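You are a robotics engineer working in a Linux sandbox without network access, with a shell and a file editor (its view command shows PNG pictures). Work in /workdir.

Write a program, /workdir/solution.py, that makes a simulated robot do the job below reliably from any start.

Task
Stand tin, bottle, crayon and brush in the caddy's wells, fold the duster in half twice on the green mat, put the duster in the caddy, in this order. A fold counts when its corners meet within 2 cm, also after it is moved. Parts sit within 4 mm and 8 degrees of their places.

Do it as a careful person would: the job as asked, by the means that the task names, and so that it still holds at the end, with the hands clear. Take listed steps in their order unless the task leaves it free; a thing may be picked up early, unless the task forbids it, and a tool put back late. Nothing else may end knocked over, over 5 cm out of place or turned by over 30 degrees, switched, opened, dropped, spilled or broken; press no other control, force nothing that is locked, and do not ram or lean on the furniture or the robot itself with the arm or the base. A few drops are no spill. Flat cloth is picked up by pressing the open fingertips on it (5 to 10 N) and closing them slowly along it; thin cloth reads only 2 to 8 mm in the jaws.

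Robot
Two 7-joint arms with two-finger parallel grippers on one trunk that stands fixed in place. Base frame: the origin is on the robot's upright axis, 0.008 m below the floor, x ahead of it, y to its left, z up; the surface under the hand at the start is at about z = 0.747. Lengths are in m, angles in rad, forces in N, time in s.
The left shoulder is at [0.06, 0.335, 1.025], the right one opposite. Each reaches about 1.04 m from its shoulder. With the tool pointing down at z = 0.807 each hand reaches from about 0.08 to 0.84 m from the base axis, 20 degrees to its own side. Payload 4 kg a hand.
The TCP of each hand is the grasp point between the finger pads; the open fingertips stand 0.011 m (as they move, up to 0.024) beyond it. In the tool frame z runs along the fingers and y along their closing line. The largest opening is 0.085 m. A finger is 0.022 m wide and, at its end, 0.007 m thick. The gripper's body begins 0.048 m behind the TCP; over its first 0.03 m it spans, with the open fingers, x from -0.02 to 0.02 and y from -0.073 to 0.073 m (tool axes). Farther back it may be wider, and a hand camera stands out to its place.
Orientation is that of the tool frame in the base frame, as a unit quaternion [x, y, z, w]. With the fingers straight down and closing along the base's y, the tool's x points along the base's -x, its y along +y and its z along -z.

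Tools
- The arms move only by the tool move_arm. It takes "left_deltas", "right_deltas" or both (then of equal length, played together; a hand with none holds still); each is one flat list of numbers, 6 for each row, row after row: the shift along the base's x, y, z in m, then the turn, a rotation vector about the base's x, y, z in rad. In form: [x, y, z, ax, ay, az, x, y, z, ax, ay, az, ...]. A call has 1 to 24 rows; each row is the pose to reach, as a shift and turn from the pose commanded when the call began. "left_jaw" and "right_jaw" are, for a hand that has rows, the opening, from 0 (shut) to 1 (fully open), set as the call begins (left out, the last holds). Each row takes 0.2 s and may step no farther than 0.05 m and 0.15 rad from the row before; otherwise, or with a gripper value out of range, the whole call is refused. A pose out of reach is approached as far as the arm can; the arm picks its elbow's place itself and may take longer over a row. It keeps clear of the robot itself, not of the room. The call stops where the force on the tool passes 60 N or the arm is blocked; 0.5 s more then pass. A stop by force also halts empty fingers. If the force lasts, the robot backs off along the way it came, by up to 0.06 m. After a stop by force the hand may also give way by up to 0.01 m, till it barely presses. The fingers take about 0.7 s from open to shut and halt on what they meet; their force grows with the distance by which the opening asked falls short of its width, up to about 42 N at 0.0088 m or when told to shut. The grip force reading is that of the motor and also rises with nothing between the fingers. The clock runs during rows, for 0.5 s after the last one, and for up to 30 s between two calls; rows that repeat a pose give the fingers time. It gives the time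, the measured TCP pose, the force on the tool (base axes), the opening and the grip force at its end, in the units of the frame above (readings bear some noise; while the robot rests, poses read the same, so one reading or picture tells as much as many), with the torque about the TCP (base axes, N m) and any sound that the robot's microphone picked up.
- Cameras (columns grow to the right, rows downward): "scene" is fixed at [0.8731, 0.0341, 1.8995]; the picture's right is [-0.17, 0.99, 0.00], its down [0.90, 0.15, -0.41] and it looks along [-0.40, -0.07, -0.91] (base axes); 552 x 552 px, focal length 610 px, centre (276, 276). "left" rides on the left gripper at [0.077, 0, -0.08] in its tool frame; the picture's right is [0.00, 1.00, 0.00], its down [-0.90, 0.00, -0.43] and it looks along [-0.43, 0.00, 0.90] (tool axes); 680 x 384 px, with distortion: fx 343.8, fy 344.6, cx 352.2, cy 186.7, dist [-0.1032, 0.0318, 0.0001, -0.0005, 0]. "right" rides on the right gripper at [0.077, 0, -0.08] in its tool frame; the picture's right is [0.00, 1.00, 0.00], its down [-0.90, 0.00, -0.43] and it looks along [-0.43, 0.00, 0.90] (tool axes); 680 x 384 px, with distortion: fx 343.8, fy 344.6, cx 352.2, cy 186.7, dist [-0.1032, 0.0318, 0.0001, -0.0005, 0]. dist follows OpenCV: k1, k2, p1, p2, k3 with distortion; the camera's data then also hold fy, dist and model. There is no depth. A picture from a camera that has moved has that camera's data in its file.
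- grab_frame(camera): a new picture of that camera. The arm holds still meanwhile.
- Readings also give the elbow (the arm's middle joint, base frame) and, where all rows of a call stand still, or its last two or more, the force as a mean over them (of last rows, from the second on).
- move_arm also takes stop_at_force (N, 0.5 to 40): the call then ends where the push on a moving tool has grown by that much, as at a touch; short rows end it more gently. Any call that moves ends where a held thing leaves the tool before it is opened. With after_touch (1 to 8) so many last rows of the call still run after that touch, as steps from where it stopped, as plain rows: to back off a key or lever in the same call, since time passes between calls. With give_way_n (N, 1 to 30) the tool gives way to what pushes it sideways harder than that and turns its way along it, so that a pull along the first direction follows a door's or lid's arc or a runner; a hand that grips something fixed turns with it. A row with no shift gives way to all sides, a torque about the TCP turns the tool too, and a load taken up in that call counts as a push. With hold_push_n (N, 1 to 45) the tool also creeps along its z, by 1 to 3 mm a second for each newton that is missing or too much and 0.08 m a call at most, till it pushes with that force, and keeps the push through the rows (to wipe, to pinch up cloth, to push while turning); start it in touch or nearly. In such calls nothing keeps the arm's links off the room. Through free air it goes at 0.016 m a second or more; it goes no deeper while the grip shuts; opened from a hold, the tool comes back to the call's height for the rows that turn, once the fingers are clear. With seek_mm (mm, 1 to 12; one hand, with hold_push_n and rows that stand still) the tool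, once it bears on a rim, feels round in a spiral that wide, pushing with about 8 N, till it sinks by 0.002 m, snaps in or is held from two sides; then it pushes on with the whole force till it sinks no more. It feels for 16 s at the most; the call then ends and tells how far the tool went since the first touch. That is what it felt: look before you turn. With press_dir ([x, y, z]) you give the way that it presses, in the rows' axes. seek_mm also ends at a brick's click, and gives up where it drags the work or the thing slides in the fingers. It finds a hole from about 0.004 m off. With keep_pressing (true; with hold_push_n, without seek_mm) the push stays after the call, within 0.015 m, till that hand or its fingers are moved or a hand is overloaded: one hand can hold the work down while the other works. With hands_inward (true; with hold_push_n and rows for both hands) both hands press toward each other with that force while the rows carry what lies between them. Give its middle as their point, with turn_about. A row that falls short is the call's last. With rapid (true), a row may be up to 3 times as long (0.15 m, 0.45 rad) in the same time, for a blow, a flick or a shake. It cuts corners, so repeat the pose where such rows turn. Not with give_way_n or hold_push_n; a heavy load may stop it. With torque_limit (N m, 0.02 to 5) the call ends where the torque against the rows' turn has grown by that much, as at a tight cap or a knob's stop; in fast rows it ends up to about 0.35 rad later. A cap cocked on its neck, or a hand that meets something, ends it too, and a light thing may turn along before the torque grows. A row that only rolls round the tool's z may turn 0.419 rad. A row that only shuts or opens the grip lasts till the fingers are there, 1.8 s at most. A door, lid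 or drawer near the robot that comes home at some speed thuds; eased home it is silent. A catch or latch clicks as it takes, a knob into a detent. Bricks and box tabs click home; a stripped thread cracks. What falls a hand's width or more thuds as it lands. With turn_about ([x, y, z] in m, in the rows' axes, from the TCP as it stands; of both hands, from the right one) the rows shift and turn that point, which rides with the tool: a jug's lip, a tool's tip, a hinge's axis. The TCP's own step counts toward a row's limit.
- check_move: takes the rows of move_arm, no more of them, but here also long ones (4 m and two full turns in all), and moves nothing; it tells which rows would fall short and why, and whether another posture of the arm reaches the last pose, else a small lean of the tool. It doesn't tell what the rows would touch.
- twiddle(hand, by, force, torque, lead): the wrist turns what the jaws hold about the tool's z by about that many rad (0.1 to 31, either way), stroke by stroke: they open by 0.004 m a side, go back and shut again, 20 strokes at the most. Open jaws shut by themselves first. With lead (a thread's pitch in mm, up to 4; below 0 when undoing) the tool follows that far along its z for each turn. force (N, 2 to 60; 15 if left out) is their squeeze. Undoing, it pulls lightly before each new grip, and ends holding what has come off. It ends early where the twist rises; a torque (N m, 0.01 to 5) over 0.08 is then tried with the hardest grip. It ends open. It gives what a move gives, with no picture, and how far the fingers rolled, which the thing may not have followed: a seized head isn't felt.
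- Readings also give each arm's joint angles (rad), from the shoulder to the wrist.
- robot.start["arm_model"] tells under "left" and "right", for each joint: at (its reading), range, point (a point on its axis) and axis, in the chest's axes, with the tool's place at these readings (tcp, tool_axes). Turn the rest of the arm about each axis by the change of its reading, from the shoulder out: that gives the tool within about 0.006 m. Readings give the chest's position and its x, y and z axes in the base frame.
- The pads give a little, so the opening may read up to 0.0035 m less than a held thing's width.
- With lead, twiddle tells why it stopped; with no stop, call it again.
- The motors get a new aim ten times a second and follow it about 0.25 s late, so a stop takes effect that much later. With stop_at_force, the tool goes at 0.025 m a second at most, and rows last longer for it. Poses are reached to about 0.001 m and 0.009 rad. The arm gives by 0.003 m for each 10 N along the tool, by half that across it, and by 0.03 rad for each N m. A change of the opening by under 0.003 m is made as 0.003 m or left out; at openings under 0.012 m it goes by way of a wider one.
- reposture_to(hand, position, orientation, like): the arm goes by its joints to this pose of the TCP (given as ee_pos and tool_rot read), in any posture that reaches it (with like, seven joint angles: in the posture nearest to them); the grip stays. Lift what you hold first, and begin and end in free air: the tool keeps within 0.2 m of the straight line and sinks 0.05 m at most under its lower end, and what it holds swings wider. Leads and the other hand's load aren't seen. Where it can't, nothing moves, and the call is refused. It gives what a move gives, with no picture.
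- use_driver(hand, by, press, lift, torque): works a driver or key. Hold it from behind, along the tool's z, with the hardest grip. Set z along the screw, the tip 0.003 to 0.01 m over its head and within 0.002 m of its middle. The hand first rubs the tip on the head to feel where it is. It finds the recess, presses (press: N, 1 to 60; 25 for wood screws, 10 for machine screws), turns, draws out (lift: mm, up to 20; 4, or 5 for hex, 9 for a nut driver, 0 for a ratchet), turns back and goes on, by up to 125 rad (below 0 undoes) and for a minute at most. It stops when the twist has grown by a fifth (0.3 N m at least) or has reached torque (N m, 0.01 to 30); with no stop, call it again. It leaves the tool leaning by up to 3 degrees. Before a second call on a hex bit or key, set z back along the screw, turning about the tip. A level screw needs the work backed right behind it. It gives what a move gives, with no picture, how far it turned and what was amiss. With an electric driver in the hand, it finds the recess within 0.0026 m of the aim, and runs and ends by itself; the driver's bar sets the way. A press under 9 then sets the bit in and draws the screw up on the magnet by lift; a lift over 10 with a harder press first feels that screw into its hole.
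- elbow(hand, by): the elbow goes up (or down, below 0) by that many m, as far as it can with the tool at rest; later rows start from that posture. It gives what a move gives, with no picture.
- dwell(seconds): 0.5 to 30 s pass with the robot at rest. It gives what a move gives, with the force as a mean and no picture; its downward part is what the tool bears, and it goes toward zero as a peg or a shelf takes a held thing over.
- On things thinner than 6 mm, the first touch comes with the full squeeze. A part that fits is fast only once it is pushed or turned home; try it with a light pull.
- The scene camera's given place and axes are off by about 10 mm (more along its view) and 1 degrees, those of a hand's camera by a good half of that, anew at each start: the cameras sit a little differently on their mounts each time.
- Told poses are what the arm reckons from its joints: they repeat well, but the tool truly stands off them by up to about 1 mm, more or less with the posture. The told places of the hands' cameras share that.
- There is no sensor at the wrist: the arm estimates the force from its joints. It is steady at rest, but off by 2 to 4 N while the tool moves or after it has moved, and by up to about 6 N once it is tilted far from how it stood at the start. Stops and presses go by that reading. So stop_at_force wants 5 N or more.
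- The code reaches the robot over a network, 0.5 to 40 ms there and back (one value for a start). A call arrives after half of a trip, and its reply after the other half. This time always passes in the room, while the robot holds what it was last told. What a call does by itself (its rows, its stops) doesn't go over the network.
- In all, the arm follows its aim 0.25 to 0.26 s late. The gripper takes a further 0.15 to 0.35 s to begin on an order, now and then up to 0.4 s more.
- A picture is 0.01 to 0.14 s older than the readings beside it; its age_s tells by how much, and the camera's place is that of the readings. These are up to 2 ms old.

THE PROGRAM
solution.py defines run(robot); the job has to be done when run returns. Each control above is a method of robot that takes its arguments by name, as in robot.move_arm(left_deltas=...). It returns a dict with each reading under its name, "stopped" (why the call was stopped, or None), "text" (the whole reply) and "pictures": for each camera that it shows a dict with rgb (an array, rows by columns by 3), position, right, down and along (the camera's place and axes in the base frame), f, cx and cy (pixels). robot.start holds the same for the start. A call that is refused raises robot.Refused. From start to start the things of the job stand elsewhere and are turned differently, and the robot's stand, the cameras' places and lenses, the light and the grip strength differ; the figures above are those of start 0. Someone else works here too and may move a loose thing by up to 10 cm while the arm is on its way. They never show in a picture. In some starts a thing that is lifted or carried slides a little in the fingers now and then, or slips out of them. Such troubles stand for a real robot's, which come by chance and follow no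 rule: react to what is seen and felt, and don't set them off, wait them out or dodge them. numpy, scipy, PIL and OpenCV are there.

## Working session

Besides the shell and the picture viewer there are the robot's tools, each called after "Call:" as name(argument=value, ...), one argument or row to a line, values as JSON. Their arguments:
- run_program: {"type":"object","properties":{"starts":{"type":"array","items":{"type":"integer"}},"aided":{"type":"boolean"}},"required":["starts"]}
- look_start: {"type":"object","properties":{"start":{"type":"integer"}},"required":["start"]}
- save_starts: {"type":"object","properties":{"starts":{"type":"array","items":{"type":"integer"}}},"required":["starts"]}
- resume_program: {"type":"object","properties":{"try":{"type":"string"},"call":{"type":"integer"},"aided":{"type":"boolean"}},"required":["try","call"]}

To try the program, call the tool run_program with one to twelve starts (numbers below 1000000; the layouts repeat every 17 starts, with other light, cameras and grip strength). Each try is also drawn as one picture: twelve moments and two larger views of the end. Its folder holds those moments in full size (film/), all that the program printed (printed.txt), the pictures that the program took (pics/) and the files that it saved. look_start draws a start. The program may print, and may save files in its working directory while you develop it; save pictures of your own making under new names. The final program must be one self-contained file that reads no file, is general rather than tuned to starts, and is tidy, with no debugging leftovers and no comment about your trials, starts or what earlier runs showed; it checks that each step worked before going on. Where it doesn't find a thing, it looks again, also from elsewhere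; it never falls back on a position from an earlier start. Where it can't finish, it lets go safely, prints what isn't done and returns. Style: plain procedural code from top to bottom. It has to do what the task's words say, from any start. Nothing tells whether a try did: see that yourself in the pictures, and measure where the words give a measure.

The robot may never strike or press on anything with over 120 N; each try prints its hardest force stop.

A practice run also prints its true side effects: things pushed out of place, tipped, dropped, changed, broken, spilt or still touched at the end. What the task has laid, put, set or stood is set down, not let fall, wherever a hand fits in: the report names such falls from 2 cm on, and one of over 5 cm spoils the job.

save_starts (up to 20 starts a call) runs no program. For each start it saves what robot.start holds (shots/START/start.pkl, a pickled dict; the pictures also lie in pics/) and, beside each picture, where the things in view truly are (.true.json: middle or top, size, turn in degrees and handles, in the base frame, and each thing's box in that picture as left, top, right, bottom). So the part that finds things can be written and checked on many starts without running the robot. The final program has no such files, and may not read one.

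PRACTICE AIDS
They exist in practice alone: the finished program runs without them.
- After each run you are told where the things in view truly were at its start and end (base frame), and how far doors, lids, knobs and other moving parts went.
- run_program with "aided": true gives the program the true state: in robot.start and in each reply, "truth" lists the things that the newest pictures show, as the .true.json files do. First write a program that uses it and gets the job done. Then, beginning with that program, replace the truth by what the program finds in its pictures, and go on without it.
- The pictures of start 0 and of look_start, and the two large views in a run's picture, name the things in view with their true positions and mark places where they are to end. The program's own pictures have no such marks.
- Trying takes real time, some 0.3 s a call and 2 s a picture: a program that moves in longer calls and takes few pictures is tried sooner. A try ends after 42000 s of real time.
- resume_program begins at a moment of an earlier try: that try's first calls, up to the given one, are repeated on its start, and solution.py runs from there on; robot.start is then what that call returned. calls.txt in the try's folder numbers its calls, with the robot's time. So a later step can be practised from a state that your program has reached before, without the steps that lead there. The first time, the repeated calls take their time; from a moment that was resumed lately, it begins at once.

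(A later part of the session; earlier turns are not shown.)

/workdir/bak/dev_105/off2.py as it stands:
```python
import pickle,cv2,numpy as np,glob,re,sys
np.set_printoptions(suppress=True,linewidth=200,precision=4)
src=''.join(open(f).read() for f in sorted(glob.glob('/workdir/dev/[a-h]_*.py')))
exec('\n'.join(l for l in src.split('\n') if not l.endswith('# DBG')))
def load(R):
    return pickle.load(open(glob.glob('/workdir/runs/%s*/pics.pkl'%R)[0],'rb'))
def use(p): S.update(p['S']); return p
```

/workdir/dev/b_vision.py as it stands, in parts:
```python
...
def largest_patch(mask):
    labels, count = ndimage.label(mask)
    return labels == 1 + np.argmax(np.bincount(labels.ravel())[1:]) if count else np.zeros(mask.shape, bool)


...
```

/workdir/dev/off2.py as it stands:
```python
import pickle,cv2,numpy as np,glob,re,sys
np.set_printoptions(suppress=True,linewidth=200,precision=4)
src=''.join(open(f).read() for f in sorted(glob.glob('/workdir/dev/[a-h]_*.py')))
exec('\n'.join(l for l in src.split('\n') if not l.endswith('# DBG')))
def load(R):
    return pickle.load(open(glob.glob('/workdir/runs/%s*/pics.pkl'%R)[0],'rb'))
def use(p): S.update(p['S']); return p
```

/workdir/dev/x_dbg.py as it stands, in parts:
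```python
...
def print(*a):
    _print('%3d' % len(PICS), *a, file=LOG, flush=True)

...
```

```bash
cd /workdir; for R in runs/11[03]*; do sed -n '/CLOTH/,$p' $R/log.txt | grep -vE "corner \[|duster area|reposture" | grep -B2 -E "!stop|!short" | sed "s/^/${R: -3} /" | sed -E 's/ q \[[^]]*\]//; s/F \[[^]]*\]//' | cut -c1-215; done
```

```text
136  38 VAR {'off': 0.075}
136  38    pinched 34 {'left': ([0.447, 0.162], 0.0)}
136  38   !stop 214.9 left [0.4437, 0.1627, 0.7756]  w 0.0 gf 17.5 ['stopped in row 3 (left hand): the held thing left the tool; the commanded pose is now the measured one']
136  38    pinched 40 {'left': ([0.447, 0.162], 0.0)}
136  38   !stop 221.4 left [0.4471, 0.1612, 0.7643]  w 0.0291 gf 0.4 ['stopped in row 2 (left hand): the held thing left the tool; the commanded pose is now the measured one']
137  49 VAR {'off': 0.075}
137  49    pinched 34 {'left': ([0.507, 0.151], 0.0015)}
137  49   !stop 314.3 left [0.5285, 0.122, 1.4306]  w 0.0 gf 0.0 ['stopped in row 9 (left hand): the held thing left the tool; the commanded pose is now the measured one']
137 --
137  71 VAR {'off': 0.06}
137  71    pinched 34 {'left': ([0.548, 0.311], 0.0068)}
137  71   !stop 472.5 left [0.5365, 0.3124, 1.1341]  w 0.0 gf 0.1 ['stopped in row 14 (left hand): the held thing left the tool; the commanded pose is now the measured one']
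140  53    round None  [0.04, 0.002]
140  53       C [ 11   1 -26] BD [[-251, -66, 0], [-248, -36, -26]]
140  53   !stop 296.1 left [0.5601, 0.1197, 1.1623]  w 0.0072 gf 0.0 ['stopped in row 10 (right hand): the held thing left the tool; the commanded pose is now the measured one']
140 --
140  93    down [[-149, -180, 0], [-135, -160, 0], [-144, 20, 0], [-154, -23, 3]] [0.002, 0.0016]
140  94    right off [[-149, -180, 0], [-136, -160, 0], [-144, 20, 0], [-154, -24, 3]] [0.002, 0.0156]
140  94   !short [0.479 0.057 0.875] 659.1 right [0.4791, 0.0563, 0.8559]  w 0.0156 gf 0.0 ['right hand out of reach, approached as far as the arm can: row 2 (row 2: the arm would meet the other arm; short by 0.019 
141  58    pinched 34 {'left': ([0.743, 0.013], 0.0)}
141  58    pinched 40 {'left': ([0.743, 0.013], 0.0016)}
141  58   !short [0.74  0.015 1.423] 382.5 left [0.7347, 0.014, 0.9067]  w 0.0016 gf 4.1 ['left hand out of reach, approached as far as the arm can: row 6 (row 6: joint 4 at its end (1 is at the shoulder); short by 
141 --
141  73 VAR {'off': 0.045}
141  73    pinched 34 {'left': ([0.624, -0.009], 0.0021)}
141  73   !short [ 0.622 -0.007  1.423] 538.7 left [0.6222, -0.0052, 1.0467]  w 0.0021 gf 21.0 ['left hand out of reach, approached as far as the arm can: row 11 (row 11: joint 4, 6 at its end (1 is at the shoulder)
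141  75 ROUND 4 554.2 area 0.34 0110 h [10  4 -1 21] depth [ 6 73  7 19] [311  84 306 108] [322 322] True 
141  75 VAR {'off': 0.06}
141  75   !stop 575.8 left [0.6585, 0.0652, 0.7729]  w 0.0 gf 17.3 ['stopped in row 3 (left hand): the held thing left the tool; the commanded pose is now the measured one']
141  75    pinched 34 {'left': ([0.661, 0.065], 0.0)}
141  75    pinched 40 {'left': ([0.661, 0.065], 0.0023)}
141  75   !short [0.66  0.064 1.423] 589.9 left [0.66, 0.0644, 1.046]  w 0.0023 gf 4.9 ['left hand out of reach, approached as far as the arm can: row 11 (row 11: joint 4, 6 at its end (1 is at the shoulder); short 
143  83    round None  [0.04, 0.0016]
143  83       C [ 14   1 -41] BD [[-259, 74, 31], [-218, 16, 25]]
143  83   !stop 612.8 left [0.5601, 0.109, 1.278]  w 0.0068 gf 0.1 ['stopped in row 5 (left hand): the held thing left the tool; the commanded pose is now the measured one']
143 --
143  96    round None  [0.0408, 0.0016]
143  96       C [ 17   1 -40] BD [[-252, 72, 80], [-233, -70, -6]]
143  96   !stop 723.7 left [0.56, 0.1518, 1.043]  w 0.0068 gf 0.0 ['stopped in row 19 (left hand): the held thing left the tool; the commanded pose is now the measured one']
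145  56   peek [0.0015, 0.0015] gaps [275, 314, 281, 261, 381, 416] z [75. 49.  0.  0.]
145  58 ROUND 1 326.4 area 0.91 1111 h [ 0  2 27  4] depth [ 7  3 19 17] [312 314 274 275] [401 428] True 1/5 33/30 23/0 3/0
145  58   !short [0.457 0.299 0.81 ] 335.5 left [0.4564, 0.2992, 0.8091]  w 0.0 gf 25.7 
145  58   !short [0.734 0.01  0.811] 335.5 right [0.7352, 0.0048, 0.8035]  w 0.0 gf 28.8 
147  38 VAR {'off': 0.045}
147  38    pinched 34 {'left': ([0.426, 0.184], 0.0083)}
147  38   !stop 218.0 left [0.4234, 0.1865, 0.8472]  w 0.0 gf 28.8 ['stopped in row 3 (left hand): the held thing left the tool; the commanded pose is now the measured one']
147  42 ROUND 1 226.7 area 0.26 1010 h [-1  1  1 27] depth [70 46 17 11] [157 178 170 229] [213 298] False 
147  42 VAR {'off': 0.06}
147  42   !stop 248.5 left [0.3708, 0.1704, 0.7797]  w 0.0 gf 31.9 ['stopped in row 3 (left hand): the held thing left the tool; the commanded pose is now the measured one']
148  46    round None  [0.0403, 0.0017]
148  46       C [ 41  10 -21] BD [[-233, 49, 58], [-228, -4, -64]]
148  46   !stop 282.6 left [0.559, 0.2864, 1.0468]  w 0.0067 gf 0.1 ['stopped in row 19 (left hand): the held thing left the tool; the commanded pose is now the measured one']
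148 --
148  94    half [516 178 377] err [-26 -56  41] next 26 [0.0019, 0.0259]
148  94 ACT c
148  94   !short [0.472 0.433 1.164] 697.3 left [0.4732, 0.428, 1.1664]  w 0.0019 gf 29.7 
148  94   !short [0.56  0.196 1.305] 697.3 right [0.5547, 0.2035, 1.3003]  w 0.0019 gf 30.3 
149  59    round None  [0.04, 0.0016]
149  59       C [ 5 14 -9] BD [[-271, -10, 11], [-220, -66, -15]]
149  59   !stop 364.0 left [0.5606, 0.1089, 1.2657]  w 0.0067 gf 0.7 ['stopped in row 5 (left hand): the held thing left the tool; the commanded pose is now the measured one']
138  44    pinched 40 {'left': ([0.448, 0.206], 0.0015)}
138  45    far [590 100 430] err [ 5 46 23] next 30 [0.0015, 0.0851]
138  45   !short [ 0.705 -0.017  1.212] 255.9 right [0.6989, -0.0203, 1.2074]  w 0.0851 gf 0.2 ['right hand out of reach, approached as far as the arm can: row 7 (row 7: joint 4 at its end (1 is at the shoulder); sh
138 --
138  75 ROUND 3 523.5 area 0.98 1011 h [-1 -1  3  0] depth [ 9 19  7  3] [306 316 318 315] [433 454] True 2/3 16/0 16/1 10/1
138  75    pinched 34 {'left': ([0.703, 0.198], 0.002)}
138  75   !short [0.699 0.199 1.423] 550.1 left [0.6974, 0.1988, 1.061]  w 0.002 gf 32.2 ['left hand out of reach, approached as far as the arm can: row 11 (row 11: joint 4, 6 at its end (1 is at the shoulder); shor
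138 --
138  84    half [541 114 436] err [16  2  0] next 24 [0.0015, 0.0299]
138  84 ACT c
138  84   !stop 632.0 left [0.4219, 0.3133, 1.1078]  w 0.0015 gf 34.2 ['stopped in row 5 (right hand): the held thing left the tool; the commanded pose is now the measured one']
138  84   !stop 632.0 right [0.4805, 0.0808, 1.264]  w 0.0004 gf 0.0 ['stopped in row 5 (right hand): the held thing left the tool; the commanded pose is now the measured one']
138 --
138  93    half [511 109 415] err [-43  71 -49] next 2 [0.0024, 0.0297]
138  93 ACT c
138  93   !short [0.422 0.313 1.108] 724.5 left [0.4219, 0.3079, 1.111]  w 0.002 gf 33.8 
138  93   !short [0.48  0.081 1.264] 724.5 right [0.4776, 0.0872, 1.2592]  w 0.002 gf 10.9 
138  93   !stop 729.1 left [0.3704, 0.4109, 1.094]  w 0.0851 gf 0.1 ['stopped in row 4 (right hand): the held thing left the tool; the commanded pose is now the measured one']
150 101    half [498  84 444] err [ 16 -28   1] next 1 [0.0019, 0.03]
150 101 ACT c
150 101   !stop 695.9 left [0.421, 0.3124, 1.1164]  w 0.0019 gf 24.5 ['stopped in row 5 (right hand): the held thing left the tool; the commanded pose is now the measured one']
150 101   !stop 695.9 right [0.48, 0.081, 1.2721]  w 0.0 gf 0.0 ['stopped in row 5 (right hand): the held thing left the tool; the commanded pose is now the measured one']
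151  83 ROUND 4 664.4 area 0.33 0000 h [-1 10  9  2] depth [17 51  1 13] [174 364  61 349] [385 357] False 
151  83    pinched 34 {'left': ([0.719, 0.023], 0.002)}
151  83   !short [0.715 0.022 1.425] 686.4 left [0.7112, 0.0242, 0.9464]  w 0.002 gf 22.4 ['left hand out of reach, approached as far as the arm can: row 7 (row 7: joint 4 at its end (1 is at the shoulder); short by
154  55    round None  [0.0396, 0.0014]
154  55       C [ 14   0 -34] BD [[-245, 55, -21], [-238, -50, -28]]
154  55   !stop 304.9 left [0.48, 0.153, 1.0027]  w 0.0065 gf 0.0 ['stopped in row 14 (left hand): the held thing left the tool; the commanded pose is now the measured one']
158  56 ACT h
158  58 ROUND 1 341.7 area 0.37 0000 h [0 5 2 0] depth [30 52 12  1] [173 369  82 355] [396 366] False 
158  58   !stop 364.3 left [0.7183, 0.0276, 0.7794]  w 0.0 gf 22.8 ['stopped in row 3 (left hand): the held thing left the tool; the commanded pose is now the measured one']
158  58    pinched 34 {'left': ([0.724, 0.027], 0.0)}
158  58    pinched 40 {'left': ([0.724, 0.027], 0.0024)}
158  58   !short [0.721 0.028 1.429] 379.6 left [0.7161, 0.0272, 0.9411]  w 0.0024 gf 36.3 ['left hand out of reach, approached as far as the arm can: row 7 (row 7: joint 4 at its end (1 is at the shoulder); short b
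158 --
158  60    pinched 40 {'left': ([0.598, 0.125], 0.002)}
158  61    far [624 100 406] err [  3 -12   6] next 72 [0.002, 0.0853]
158  61   !short [ 0.738 -0.017  1.194] 446.6 right [0.7165, -0.0342, 1.1792]  w 0.0853 gf 0.1 ['right hand out of reach, approached as far as the arm can: row 7 (row 7: joint 4 at its end (1 is at the shoulder); sh
158 --
158 100    half [498 126 454] err [8 5 7] next 38 [0.0015, 0.0304]
158 100 ACT c
158 100   !stop 796.3 left [0.4212, 0.3062, 1.1581]  w 0.0 gf 16.7 ['stopped in row 24 (left hand): the held thing left the tool; the commanded pose is now the measured one']
158 100   !stop 796.3 right [0.4834, 0.088, 1.2607]  w 0.0013 gf 36.6 ['stopped in row 24 (left hand): the held thing left the tool; the commanded pose is now the measured one']
160  89 CLOTH [ 0.582  0.07  -0.223]
160  91 ROUND 0 443.7 area 0.23 1010 h [30 26 -2 11] depth [41 33 18 19] [184 152 149 247] [195 305] True 
160  91   !stop 458.2 left [0.5532, 0.0286, 0.7591]  w 0.0169 gf 0.0 ['stopped in row 2 (left hand): the held thing left the tool; the commanded pose is now the measured one']
160  91    pinched 34 {'left': ([0.552, 0.029], 0.0)}
160  91   !stop 466.8 left [0.5535, 0.0282, 0.7593]  w 0.0313 gf 0.1 ['stopped in row 2 (left hand): the held thing left the tool; the commanded pose is now the measured one']
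160 --
160  99    round None  [0.0403, 0.0022]
160  99       C [ 12   0 -17] BD [[-256, 78, -5], [-243, 3, -33]]
160  99   !stop 543.6 left [0.4805, 0.1358, 1.0475]  w 0.0068 gf 0.1 ['stopped in row 10 (left hand): the held thing left the tool; the commanded pose is now the measured one']
160 --
160 102 ROUND 1 575.8 area 0.96 0111 h [51  0  0  3] depth [ 6  6  2 11] [315 315 309 304] [445 434] False 4/1 3/1 8/0 0/0
160 102    pinched 34 {'left': ([0.759, 0.125], 0.0022)}
160 102   !short [0.757 0.13  1.416] 597.8 left [0.7535, 0.1309, 0.9459]  w 0.0025 gf 2.0 ['left hand out of reach, approached as far as the arm can: row 7 (row 7: joint 4 at its end (1 is at the shoulder); short by
160 --
160 115 ROUND 3 729.3 area 0.48 0001 h [-8  3  3  2] depth [19 65  4  8] [311 123 354 295] [426 336] False 
160 115    pinched 34 {'left': ([0.72, 0.212], 0.0022)}
160 115   !short [0.716 0.212 1.416] 749.9 left [0.7162, 0.2126, 1.0216]  w 0.0022 gf 8.3 ['left hand out of reach, approached as far as the arm can: row 10 (row 10: joint 4 at its end (1 is at the shoulder); short 
160 --
160 117    pinched 34 {'left': ([0.605, -0.053], 0.0011)}
160 117    pinched 40 {'left': ([0.605, -0.053], 0.0022)}
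160 117   !short [ 0.602 -0.05   1.416] 801.8 left [0.6014, -0.0492, 1.0451]  w 0.0022 gf 20.9 ['left hand out of reach, approached as far as the arm can: row 11 (row 11: joint 4, 6 at its end (1 is at the shoulder)
165  44 CLOTH [0.505 0.304 0.135]
165  46 ROUND 0 216.2 area 0.25 0010 h [31 16 -1 21] depth [71 42  2 18] [113 279 144 271] [298 309] True 
165  46   !stop 234.7 left [0.4203, 0.3297, 0.7879]  w 0.0 gf 24.1 ['stopped in row 3 (left hand): the held thing left the tool; the commanded pose is now the measured one']
165 --
165  73 FLAT 388.2
165  73    pinched 34 {'left': ([0.521, 0.436], 0.0015), 'right': ([0.534, 0.191], 0.0021)}
165  73   !short [0.745 0.502 0.947] 408.5 left [0.7001, 0.4892, 0.9459]  w 0.0015 gf 40.9 ['right hand out of reach, approached as far as the arm can: row 16 (row 16: the arm is stretched; short by 0.004 m and 0.03
165  73   !short [0.836 0.273 0.946] 408.5 right [0.7584, 0.244, 0.9475]  w 0.0021 gf 8.4 ['right hand out of reach, approached as far as the arm can: row 16 (row 16: the arm is stretched; short by 0.004 m and 0.035
165 --
165 116    pinched 40 {'left': ([0.492, 0.459], 0.0025)}
165 117    far [596 254 355] err [ 2 56 16] next 78 [0.0025, 0.0851]
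165 117   !short [0.711 0.137 1.147] 831.5 right [0.7026, 0.1291, 1.1428]  w 0.0851 gf 0.2 ['right hand out of reach, approached as far as the arm can: row 6 (row 6: joint 4 at its end (1 is at the shoulder); short 
166  61 ROUND 6 555.2 area 0.40 0010 h [ 7 17 15  7] depth [69 18 19 20] [151 311 134 315] [339 348] True 
166  61    pinched 34 {'left': ([0.559, 0.177], 0.0013)}
166  61   !stop 574.6 left [0.5483, 0.182, 1.1264]  w 0.0003 gf 0.1 ['stopped in row 14 (left hand): the held thing left the tool; the commanded pose is now the measured one']
```

```bash
cd /workdir; python3 - <<'E'
import pickle,numpy as np,cv2
rows=pickle.load(open('/tmp/rows.pkl','rb'))
rows=[r for r in rows if r[2]!='?']
rows.sort(key=lambda r:-float(r[2].replace('o','0')))
ims=[np.pad(r[4][:,[*range(0,640)]],((0,4),(0,10),(0,0))) for r in rows][:48]
cv2.imwrite('dev/t.png',np.vstack([np.hstack(ims[i:i+3]) for i in range(0,48,3)])[...,::-1])
E
```

```text
(no output)
```

View /workdir/dev/t.png

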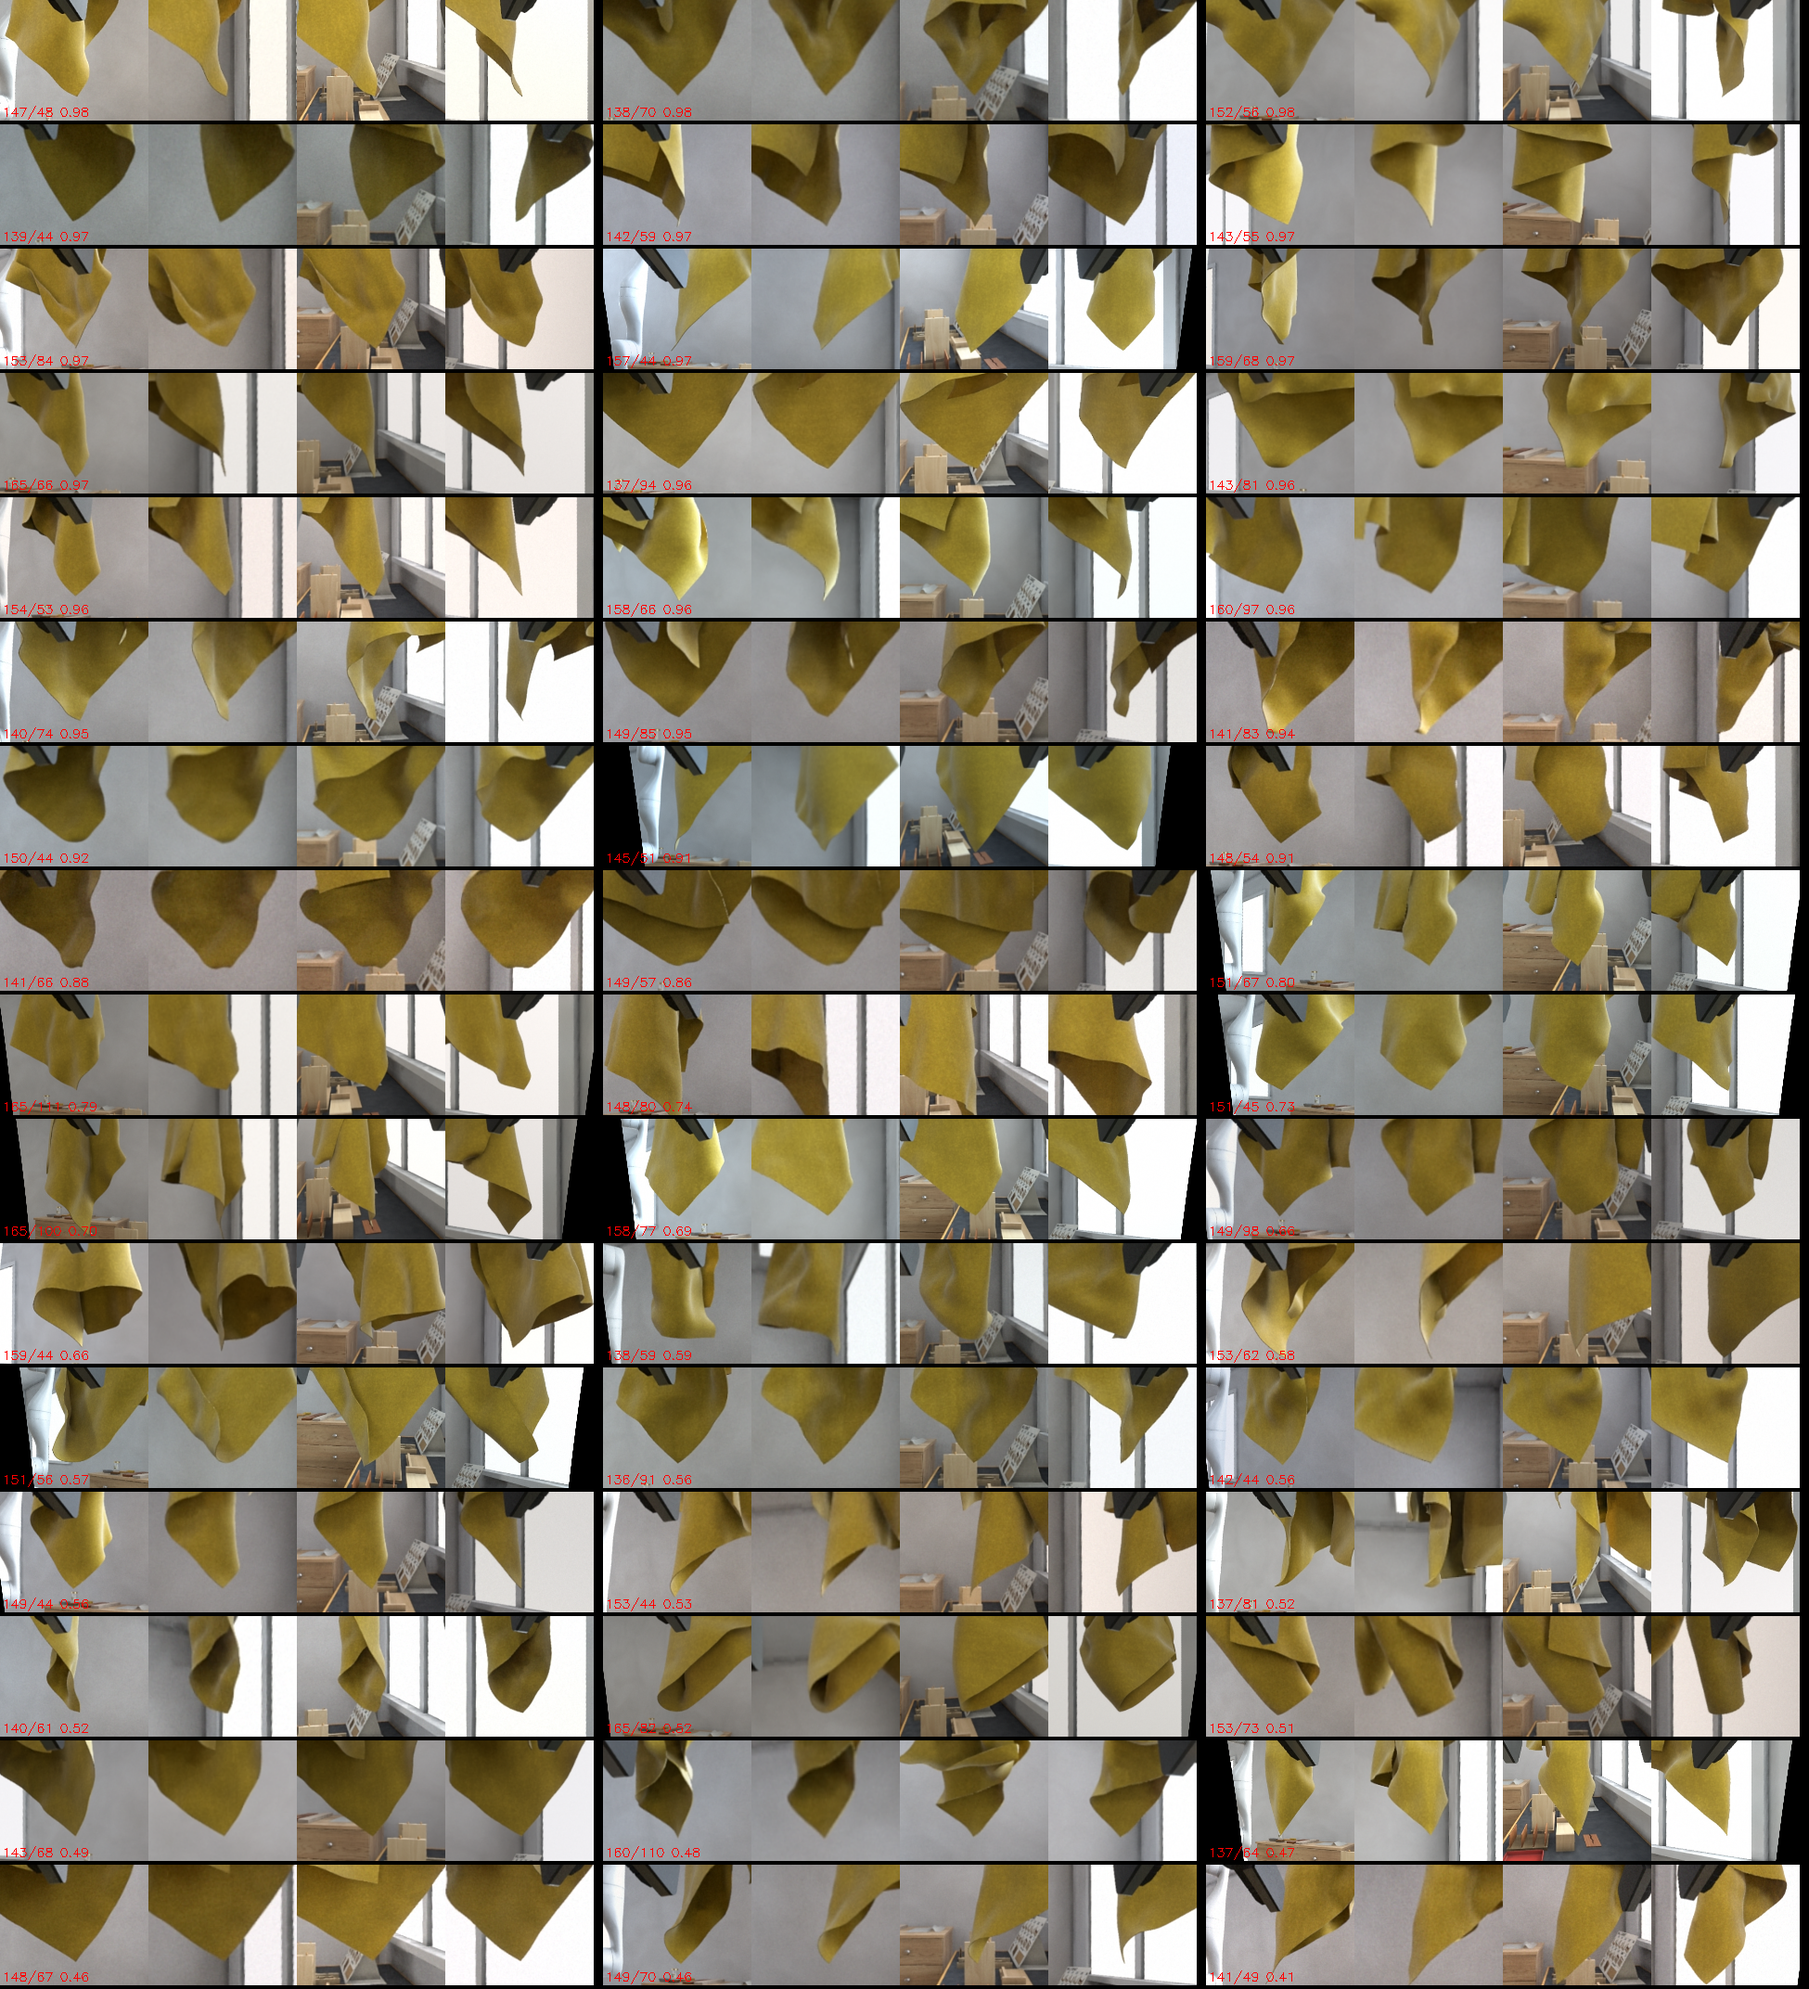

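```bash
cd /workdir; python3 - <<'E'
import glob,re,cv2,numpy as np
ims=[]
for R in sorted(glob.glob('runs/11[03]*')):
    L=open(R+'/log.txt').read().split('\n')
    for i,l in enumerate(L):
        if 'ACT o' in l:
            n=int(l.split()[0]); print(R[-3:],L[i-2][:70],'|',L[i-1][25:], '|', [m.split()[-1] for m in open(R+'/moves.txt') if m.split()[0]==str(n) and ' right ' in m][:1])
            ims+=[cv2.imread('%s/d%03d.png'%(R,k))[:200] for k in (n-1,n)]
ims+=[np.zeros_like(ims[0])]*(-len(ims)%6)
cv2.imwrite('dev/t.png',cv2.resize(np.vstack([np.hstack(ims[i:i+6]) for i in range(0,len(ims),6)]),None,fx=.75,fy=.75))
E
```

```text
136  77    in jaws [524  98 304] err [ 3 -4  4] next 90 [0.0025, 0.0851] |  err [15 -5  2] next 88 [0.0025, 0.0305] | ['0.0011']
136  84    in jaws [532  94 310] err [ 5 -5  4] next 92 [0.0025, 0.0851] |  err [ 7 -4  3] next 90 [0.0025, 0.0305] | ['0.0011']
137  57    in jaws [546  68 326] err [ 0 -1  2] next 86 [0.002, 0.0851] |  err [-4 16  4] next 88 [0.002, 0.0284] | ['0.0011']
140  44    in jaws [528  38 306] err [0 4 7] next 110 [0.0016, 0.0852] |  err [ 7 18  4] next 106 [0.0016, 0.0304] | ['0.0012']
143  48    in jaws [609 127 388] err [-13 -10   2] next 60 [0.0024, 0.0853 |  err [-11  -4   2] next 59 [0.0024, 0.0296] | ['0.0012']
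145  44    in jaws [531  61 325] err [ 0 -1  3] next 66 [0.0021, 0.0851] |  err [ 4 17  0] next 63 [0.0021, 0.0296] | ['0.0011']
150  59    in jaws [584  97 332] err [-2 -4  5] next 55 [0.0027, 0.0851] |  err [-10  -4   3] next 53 [0.0027, 0.0304] | ['0.0011']
150  77    in jaws [534  76 450] err [1 2 3] next 24 [0.0015, 0.0851] |  err [ 9  6 -1] next 20 [0.0015, 0.0296] | ['0.0011']
150  84    in jaws [560  58 445] err [-1  2  3] next 16 [0.0015, 0.0851] |  err [-6 19 -4] next 10 [0.0015, 0.03] | ['0.0011']
150  91    in jaws [530 121 446] err [10 -1  5] next 30 [0.0015, 0.0851] |  err [14  1  4] next 34 [0.0015, 0.03] | ['0.0011']
153  55    in jaws [563 118 332] err [  1 -12   4] next 40 [0.0021, 0.0853 |  err [  3 -35   3] next 40 [0.0021, 0.03] | ['0.0']
165  52    in jaws [584 297 293] err [-3  0  5] next 98 [0.0025, 0.0851] |  err [-13   8   4] next 97 [0.0025, 0.03] | ['0.0008']
165  59    in jaws [498 286 297] err [-1 -4  4] next 100 [0.0025, 0.0851] |  err [11 -4  2] next 98 [0.0025, 0.03] | ['0.0011']
165  93    in jaws [546 261 307] err [ 1 -3  4] next 79 [0.0021, 0.0851] |  err [ 1 -3  4] next 79 [0.0021, 0.0304] | ['0.0011']
```

View /workdir/dev/t.png

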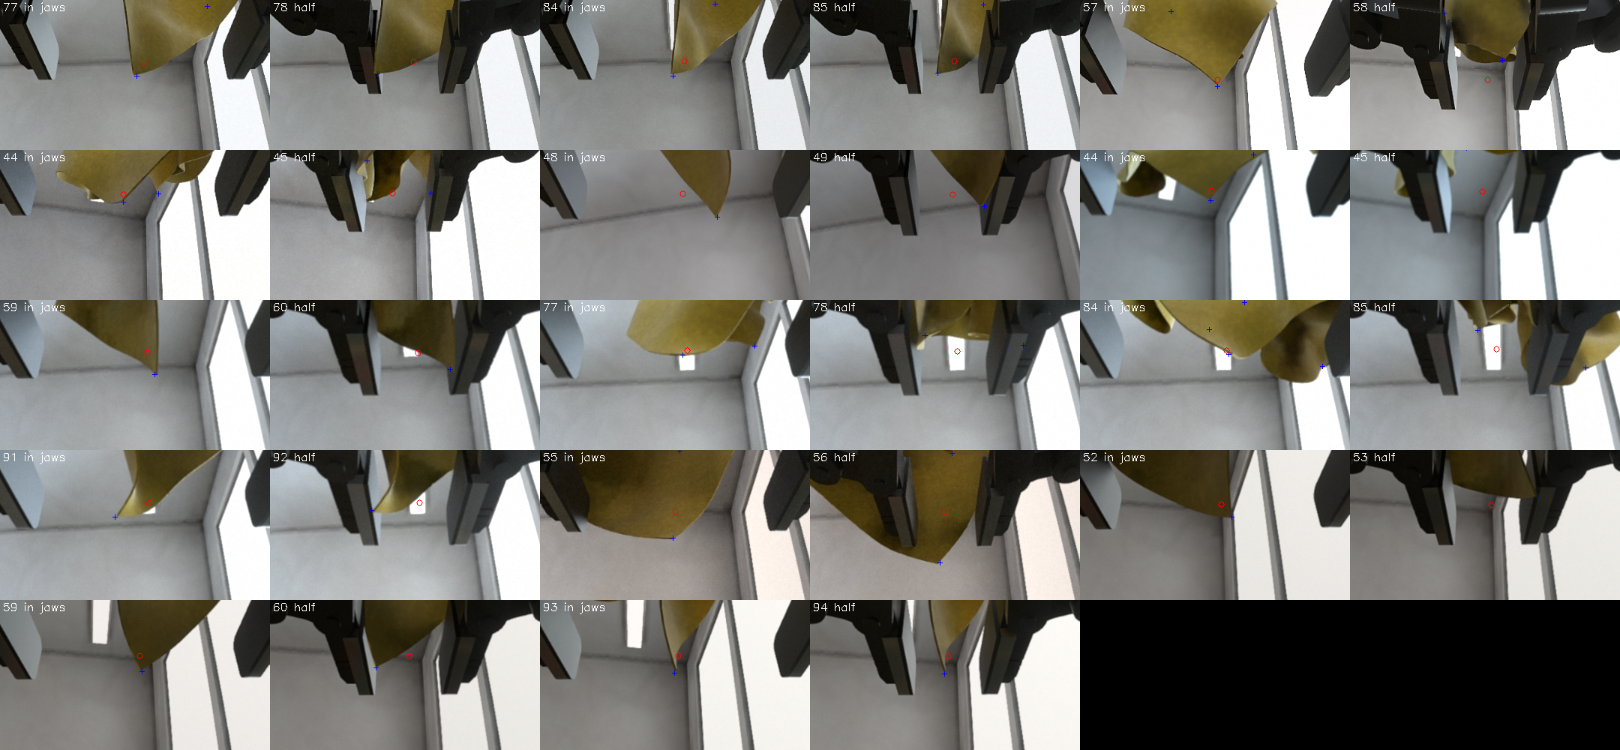

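```bash
cd /workdir; cat runs/1[01]*/moves.txt | awk '$NF<0.0016{print $NF}' | sort -n | uniq -c; for R in runs/1[01]*; do awk -v R=${R:5} '$NF>0.0002&&$NF<0.00105{print R,$1,$2,$3,$6,$NF}' $R/moves.txt; done | head -70
```

```text
    941 0.0
      2 0.0003
      5 0.0004
      4 0.0005
      1 0.0006
      1 0.0007
      7 0.0008
      4 0.0009
     35 0.0011
     21 0.0012
      8 0.0013
     37 0.0014
    372 0.0015
102_start4 2 344.1 left 0.7681] 0.0008
105_start121 48 467.5 left 0.7643] 0.0005
105_start121 63 750.1 left 1.132] 0.0005
105_start121 63 752.6 left 1.1318] 0.0005
105_start121 86 1171.3 right 0.7644] 0.0005
105_start123 94 1082.2 left 0.7707] 0.0007
105_start126 82 1216.7 left 0.7636] 0.0009
105_start126 82 1217.8 left 0.7732] 0.0009
105_start133 42 329.6 left 0.7676] 0.0004
110_start136 38 227.0 left 0.7769] 0.0008
110_start136 38 227.7 left 0.7872] 0.0008
110_start136 38 229.5 left 0.8723] 0.0008
110_start137 75 501.2 left 0.7711] 0.0009
110_start137 75 502.3 left 0.7841] 0.0009
110_start140 53 297.6 right 1.3008] 0.0004
110_start143 98 778.3 left 0.7702] 0.0008
110_start143 98 779.4 left 0.7812] 0.0008
113_start138 84 632.0 right 1.264] 0.0004
113_start138 84 633.2 right 1.2642] 0.0004
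113_start151 39 211.4 left 0.7663] 0.0004
113_start165 53 274.8 right 1.0577] 0.0008
113_start166 61 574.6 left 1.1264] 0.0003
113_start166 61 575.6 left 1.1255] 0.0003
113_start166 66 659.2 left 0.7761] 0.0006
```

```bash
cd /workdir; cat > /tmp/o.py <<'E'
exec(open('/workdir/dev/off2.py').read())
keepers=[]
for R in sorted(glob.glob('/workdir/runs/11[03]*')):
    L=open(R+'/log.txt').read().split('\n')
    ns=[int(l.split()[0]) for l in L if ' far ' in l]
    rs=[int(l.split()[0]) for l in L if 'ROUND' in l]
    if not ns: continue
    P=pickle.load(open(R+'/pics.pkl','rb'))
    n=ns[0]
    keepers.append((R[-3:],[P[k] for k in ([n-1,n,n+1,n+2] if '166' not in R else [k-1 for k in ns[:4]])],[P[rs[-1]-2],P[rs[-1]-1],P[rs[0]-2],P[rs[0]-1]]))
pickle.dump(keepers,open('/tmp/aloft.pkl','wb'))
E
python3 /tmp/o.py; cat > /tmp/o.py <<'E'
exec(open('/workdir/dev/off2.py').read())
K=pickle.load(open('/tmp/aloft.pkl','rb')); ims=[]
for name,vs,_ in K:
    v=use(vs[0]); rgb=cv2.GaussianBlur(v['rgb'].astype(np.float32)/255,(0,0),.7)
    h,s,val=cv2.split(cv2.cvtColor(rgb,cv2.COLOR_RGB2HSV))
    grey=np.median(rgb[(s<.3)&(val>.2)&(val<.9)],0)
    m=ndimage.binary_erosion(largest_patch((s>.45)&(h>25)&(h<75)&(val>.08)),iterations=3)
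    h2,s2,v2=cv2.split(cv2.cvtColor(rgb/grey*grey.mean(),cv2.COLOR_RGB2HSV))
    print(name,(grey/grey.mean()).round(2),np.percentile(h[m],[1,50,99]).round(),np.percentile(h2[m],[1,50,99]).round(),np.percentile(s2[m],[1,50]).round(2),m.sum())
E
python3 /tmp/o.py
```

```text
136 [1.   1.01 0.99] [40. 48. 49.] [40. 47. 48.] [0.48 0.65] 8991
137 [1.   1.01 1.  ] [38. 47. 48.] [38. 46. 48.] [0.48 0.66] 22270
139 [0.97 1.01 1.01] [42. 47. 50.] [40. 44. 47.] [0.52 0.69] 11633
140 [0.99 1.   1.01] [45. 47. 49.] [44. 46. 48.] [0.5  0.63] 9520
141 [1.03 0.99 0.98] [38. 43. 45.] [40. 46. 48.] [0.5  0.67] 13074
142 [0.98 0.99 1.03] [40. 46. 48.] [40. 46. 47.] [0.53 0.7 ] 8268
143 [1.01 1.   1.  ] [35. 43. 48.] [36. 44. 49.] [0.49 0.62] 6006
145 [0.94 1.01 1.05] [50. 52. 54.] [45. 46. 47.] [0.52 0.63] 9691
147 [1.03 1.01 0.96] [39. 46. 47.] [39. 47. 48.] [0.47 0.66] 15374
148 [1.02 1.   0.98] [38. 45. 47.] [39. 46. 48.] [0.48 0.66] 14549
149 [1.01 0.99 1.  ] [41. 45. 46.] [42. 46. 47.] [0.49 0.67] 13589
138 [1.   1.01 0.99] [36. 45. 48.] [35. 44. 47.] [0.48 0.63] 4948
150 [0.97 1.01 1.02] [42. 47. 50.] [40. 45. 47.] [0.51 0.68] 15361
151 [0.98 1.01 1.01] [43. 49. 50.] [42. 47. 48.] [0.52 0.67] 15803
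152 [1.   1.   0.99] [38. 45. 48.] [38. 45. 48.] [0.48 0.69] 16213
153 [1.04 1.   0.97] [36. 42. 45.] [38. 45. 47.] [0.44 0.62] 9235
154 [1.03 1.   0.98] [38. 44. 46.] [39. 46. 48.] [0.47 0.61] 12879
157 [0.96 1.   1.04] [49. 50. 51.] [46. 47. 48.] [0.52 0.64] 8631
158 [0.96 1.01 1.03] [42. 48. 51.] [40. 45. 47.] [0.51 0.69] 8458
159 [1.   0.99 1.  ] [39. 44. 46.] [39. 44. 46.] [0.49 0.67] 14063
160 [0.99 1.   1.02] [41. 46. 48.] [40. 45. 47.] [0.51 0.71] 13688
165 [1.02 1.01 0.97] [39. 45. 47.] [39. 46. 48.] [0.5  0.66] 20565
166 [1.09 0.98 0.94] [34. 39. 41.] [40. 45. 48.] [0.45 0.62] 12095
```

```bash
cd /workdir; cat > /tmp/o.py <<'E'
exec(open('/workdir/dev/off2.py').read())
K=pickle.load(open('/tmp/aloft.pkl','rb')); ims=[]
for name,vs,_ in K:
  for v in (vs[0],vs[2]) if name in '166 153 143 145 138 141 157'.split() else vs[2:3]:
    use(v); rgb=cv2.GaussianBlur(v['rgb'].astype(np.float32)/255,(0,0),.7)
    h,s,val=cv2.split(cv2.cvtColor(rgb,cv2.COLOR_RGB2HSV))
    grey=np.median(rgb[(s<.3)&(val>.2)&(val<.9)],0)
    h2,s2,v2=cv2.split(cv2.cvtColor(rgb/grey*grey.mean(),cv2.COLOR_RGB2HSV))
    m=(h2>39)&(h2<70)&(s2>.2)
    a=v['rgb'].copy(); a[m]=(a[m]*.5+[0,0,127]).astype(np.uint8); a=np.ascontiguousarray(a[::-1,::-1][:,100:580]); cv2.putText(a,name,(3,370),0,.8,(255,0,0),2); ims.append(a)
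ims+=[np.zeros_like(ims[0])]*(-len(ims)%6)
cv2.imwrite('dev/t.png',cv2.resize(np.vstack([np.hstack(ims[i:i+6]) for i in range(0,len(ims),6)])[...,::-1],None,fx=.6,fy=.6,interpolation=cv2.INTER_AREA))
E
python3 /tmp/o.py; grep -vE "corner \[|duster area" runs/113_start160/log.txt | sed '/CLOTH/,$d' | cut -c1-200
```

```text
 10 cal0 [ 0.5738 -0.4541  4.3654] 0.732
 10 cal [ 0.5738 -0.4541  4.3647] 0.7323 [ 0.655 -0.176 -0.223] [0.574, -0.454, 0.745] -110.0 0
 13    spot [0.7] [ 0.596 -0.234  0.732]
 13 tin 74.8 right True merit 8.0 lean 0.0 yaws 0.26 -0.05
 14    take 0.78 [-0.1 -0.   0. ] [ 0.   0.1 -0.5]
 15    take 0.69 [-0.1 -0.1  0. ] [-0.   0.1 -0.5]
 16    in hand 0.97 1 [-0.4 -0.1  0.3] [-0.1 -0.3 -0. ]
 16   !stop 86.2 right [0.7006, -0.406, 0.8151] F [1.7, -0.1, 0.0] w 0.0407 gf 0.1 q [-0.2, 1.0, -0.1, 1.0, 0.1, 1.2, 0.1] ['stopped in row 16 (right hand): the held thing left the tool; the commanded
 17    seated? tin 0.54 0.13 0.0 [ 0.6 -2.4  0. ] [0.711, -0.289, 0.747] 99.0 180
 18    seated? tin 1.0 0.28 0.0 [ 1.2  0.5 -3.6] [0.711, -0.289, 0.747] 99.0 180
 19    spot [0.01 0.02 0.   0.01 0.01 0.02 0.02 0.02 0.02 0.02 0.02 0.   0.   0.01 0.   0.01 0.01] [0.]
 22    spot [0.02 0.02 0.02 0.01 0.01 0.   0.02 0.02 0.02 0.02 0.   0.   0.02 0.02 0.02 0.03 0.  ] [0.]
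 23    spot [0.01 0.   0.01 0.   0.01 0.   0.   0.01 0.   0.   0.   0.   0.   0.01 0.   0.   0.  ] [0.]
 24    spot [0.01 0.01 0.   0.   0.   0.   0.01 0.01 0.01 0.01 0.   0.   0.   0.01 0.   0.   0.  ] [0.]
 25    spot [0.   0.02 0.02 0.01 0.   0.   0.   0.01 0.01 0.01 0.   0.   0.01 0.02 0.   0.   0.  ] [0.]
 26    spot [0.01 0.   0.01 0.   0.01 0.   0.   0.   0.   0.   0.   0.   0.   0.01 0.   0.   0.  ] [0.]
 27    spot [0.   0.   0.   0.   0.   0.   0.   0.   0.01 0.01 0.01 0.   0.   0.   0.01 0.01 0.01] [0.]
 30    spot [0.35 0.2  0.01 0.   0.01] [ 0.711 -0.29   0.732]
 30 tin 148.3 right True merit 7.98 lean 0.0 yaws -0.79 -0.07
 31    take 0.19 [-0.3  0.3  0. ] [ 0.  -0.6 -0.5]
 32    take 0.18 [0.2 0.3 0. ] [ 0.1 -0.3 -0.5]
 33    in hand 0.81 8 [-3.1 -0.1  3.2] [ 0.  -1.6 -0. ]
 33   !stop 161.6 right [0.7086, -0.4086, 0.8152] F [2.9, -1.3, -1.2] w 0.0407 gf 0.2 q [-0.0, 1.0, 0.3, 0.9, -0.2, 1.2, 0.1] ['stopped in row 13 (right hand): the held thing left the tool; the comman
 34    seated? tin 0.5 0.13 0.0 [ 0.6 -2.4  0. ] [0.734, -0.351, 0.756] 161.0 87
 35    seated? tin 1.0 0.28 0.0 [ 1.1  0.5 -3.6] [0.734, -0.351, 0.756] 161.0 87
 36    spot [0.   0.02 0.   0.01 0.01 0.02 0.02 0.02 0.02 0.02 0.02 0.   0.   0.   0.   0.01 0.01] [0.]
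 39    spot [0.02 0.02 0.02 0.02 0.02 0.   0.01 0.01 0.03 0.03 0.03 0.01 0.02 0.02 0.01 0.01 0.01] [0.]
 40    spot [0.01 0.01 0.   0.   0.   0.   0.   0.01 0.   0.   0.   0.   0.   0.   0.   0.   0.  ] [0.]
 41    spot [0.02 0.   0.01 0.   0.   0.   0.   0.   0.   0.   0.01 0.01 0.01 0.01 0.01 0.01 0.01] [0.]
 42    spot [0.   0.01 0.01 0.01 0.   0.   0.   0.   0.01 0.   0.   0.   0.   0.   0.01 0.01 0.  ] [0.]
 43    spot [0.   0.   0.   0.   0.   0.   0.   0.   0.01 0.01 0.01 0.   0.   0.   0.   0.01 0.  ] [0.]
 44    spot [0.01 0.01 0.01 0.   0.   0.   0.01 0.   0.01 0.   0.01 0.   0.01 0.01 0.   0.   0.  ] [0.]
 47    spot [0.02 0.01 0.   0.   0.   0.   0.   0.   0.01 0.   0.   0.   0.   0.   0.   0.   0.01] [0.]
 48    spot [0.   0.   0.   0.01 0.   0.   0.01 0.01 0.   0.   0.   0.   0.   0.   0.01 0.01 0.02] [0.]
 49    spot [0.   0.01 0.   0.01 0.01 0.   0.01 0.01 0.01 0.   0.   0.   0.   0.   0.01 0.01 0.  ] [0.]
 50    spot [0.02 0.81 0.27 0.81 0.04] [ 0.74  -0.337  0.756]
 50 tin 246.1 right False merit 6.61 lean 0.55 yaws -1.91 1.83
 51    take 0.72 [-0.4 -1.2  0. ] [ 0.5 -0.9  0.3]
 52    take 0.4 [-0.7 -1.  -0.8] [-0.2 -1.8  0.3]
 53    in hand 0.92 3 [2.5 0.1 3.7] [0.1 6.4 0.1]
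 54    spot [0.74] [ 0.559 -0.158  0.732]
 54 tin 283.5 right True merit 8.0 lean 0.0 yaws 0.26 -0.13
 55    take 0.76 [0.4 0.  0. ] [ 0.5  0.1 -0.5]
 56    take 0.67 [-0.3  0.   0. ] [ 0.2  0.1 -0.5]
 57    in hand 1.0 1 [-0.2 -0.1  0.3] [-0.  -0.3 -0. ]
 57   !stop 293.5 right [0.6061, -0.2393, 0.7904] F [1.9, -1.6, -0.2] w 0.0407 gf 0.1 q [0.3, 0.9, 0.3, 1.4, -0.3, 0.9, 0.2] ['stopped in row 8 (right hand): the held thing left the tool; the commande
 58    seated? tin 0.54 0.14 0.0 [ 0.6 -2.3  0. ] [0.585, -0.204, 0.747] 21.0 0
 59    seated? tin 1.0 0.28 0.0 [ 1.2  0.6 -3.2] [0.585, -0.204, 0.747] 21.0 0
 60    spot [0.77] [ 0.585 -0.204  0.732]
 60 tin 305.4 right True merit 8.0 lean 0.0 yaws 0.26 -0.03
 61    take 0.78 [ 0.1 -0.4  0. ] [-0.3 -0.3 -0.5]
 62    take 0.66 [0.1 0.1 0. ] [-0.1 -0.2 -0.5]
 63    in hand 0.97 1 [-0.9 -0.   0.4] [-0.1 -0.2 -0. ]
 63   !stop 316.3 right [0.6534, -0.325, 0.8131] F [2.3, -0.3, 0.6] w 0.0407 gf 0.0 q [0.2, 0.9, 0.3, 1.2, -0.3, 1.0, 0.3] ['stopped in row 11 (right hand): the held thing left the tool; the commanded
 64    seated? tin 0.54 0.13 0.0 [ 0.7 -2.4  0. ] [0.639, -0.287, 0.747] 16.0 0
 65    seated? tin 1.0 0.28 0.0 [ 1.2  0.5 -3.4] [0.639, -0.287, 0.747] 16.0 0
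 66    spot [0.75] [ 0.638 -0.287  0.732]
 66 tin 327.7 right True merit 8.0 lean 0.0 yaws 0.0 -0.05
 67    take 0.73 [ 0.4 -0.5  0. ] [-0.1 -0.1 -0.5]
 68    take 0.58 [ 0. -0.  0.] [-0.1 -0.2 -0.5]
 69    in hand 0.97 1 [-0.1  0.2  0.1] [-0.2 -0.2 -0. ]
 70    caddy 0.78 [ 0.3  0.1 -1.3]
 70    in hand 0.99 1 [-0.3  0.1  0.4] [-0.2 -0.2  0. ]
 70    held err [ 0.3 -0.3 -0.4] tilt 0.3 1
 70    lowered 0.012
 71    seated? tin 0.89 0.78 1.0 [ 0.4  0.  -0.1] [0.709, -0.418, 0.759] 12.0 0
 72    spot [0.76] [ 0.516 -0.048  0.732]
 72 bottle 353.6 right True merit 7.98 lean 0.0 yaws 0.79 0.48
 73    take 0.78 [ 0.2 -0.4  0. ] [ 0.5 -0.3 -0.7]
 74    take 0.66 [ 0.1 -0.1  0. ] [ 0.6 -0.4 -0.7]
 75    in hand 0.9 8 [-0.5  0.4  1. ] [-0.2  0.3  0. ]
 76    caddy 0.7 [ 0.2  0.  -0.9]
 76    in hand 0.87 8 [-0.9 -0.   0.8] [-0.   0.3 -0. ]
 76    held err [ 0.6  0.1 -0.4] tilt 0.7 1
 76    lowered 0.012
 77    seated? bottle 0.97 0.49 1.0 [ 0.2  0.1 -0.1] [0.687, -0.476, 0.784] 99.0 0
 78    spot [0.72] [ 0.448 -0.14   0.732]
 78 crayon 384.6 right True merit 7.97 lean 0.0 yaws 0.52 -1.33
 79    take 0.76 [ 0.  -0.5  0. ] [-0.4 -0.2  0.3]
 80    take 0.63 [-0.1 -0.3  0. ] [-0.5 -0.5  0.3]
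 81    in hand 0.87 8 [ 0.2  0.4 -0.4] [-0.1 -0.1 -0. ]
 82    caddy 0.97 [ 0.  -0.2  1.7]
 82    in hand 0.82 8 [0.5 0.3 0.1] [-0.1  0.1 -0. ]
 82    held err [0.  0.2 0.4] tilt 0.3 0
 82    lowered 0.0121
 83    seated? crayon 0.92 0.32 1.0 [ 0.1 -0.4 -0.1] [0.67, -0.526, 0.777] 168.0 0
 84    spot [1.   1.   0.01 0.  ] [ 0.693 -0.225  0.732]
 84 brush 414.6 right True merit 7.93 lean 0.0 yaws 0.48 -1.92
 85    take 0.58 [1.3 0.1 0. ] [ 1.  -0.1 -0.7]
 86    take 0.5 [0.  0.5 0. ] [ 1.   0.3 -0.7]
 87    in hand 0.94 1 [-0.1 -0.  -0.2] [-0.  -0.4  0.3]
 88    caddy 0.53 [-0.6  0.3  0.7]
 88    in hand 0.96 1 [-0.1  0.1 -0.1] [ 0.  -0.8  0.4]
 88    held err [ 0.3 -0.8 -0.7] tilt 2.3 0
 88    lowered 0.0124
 89    seated? brush 0.91 0.97 1.0 [ 0.5  0.8 -0.1] [0.65, -0.577, 0.761] 159.0 0
```

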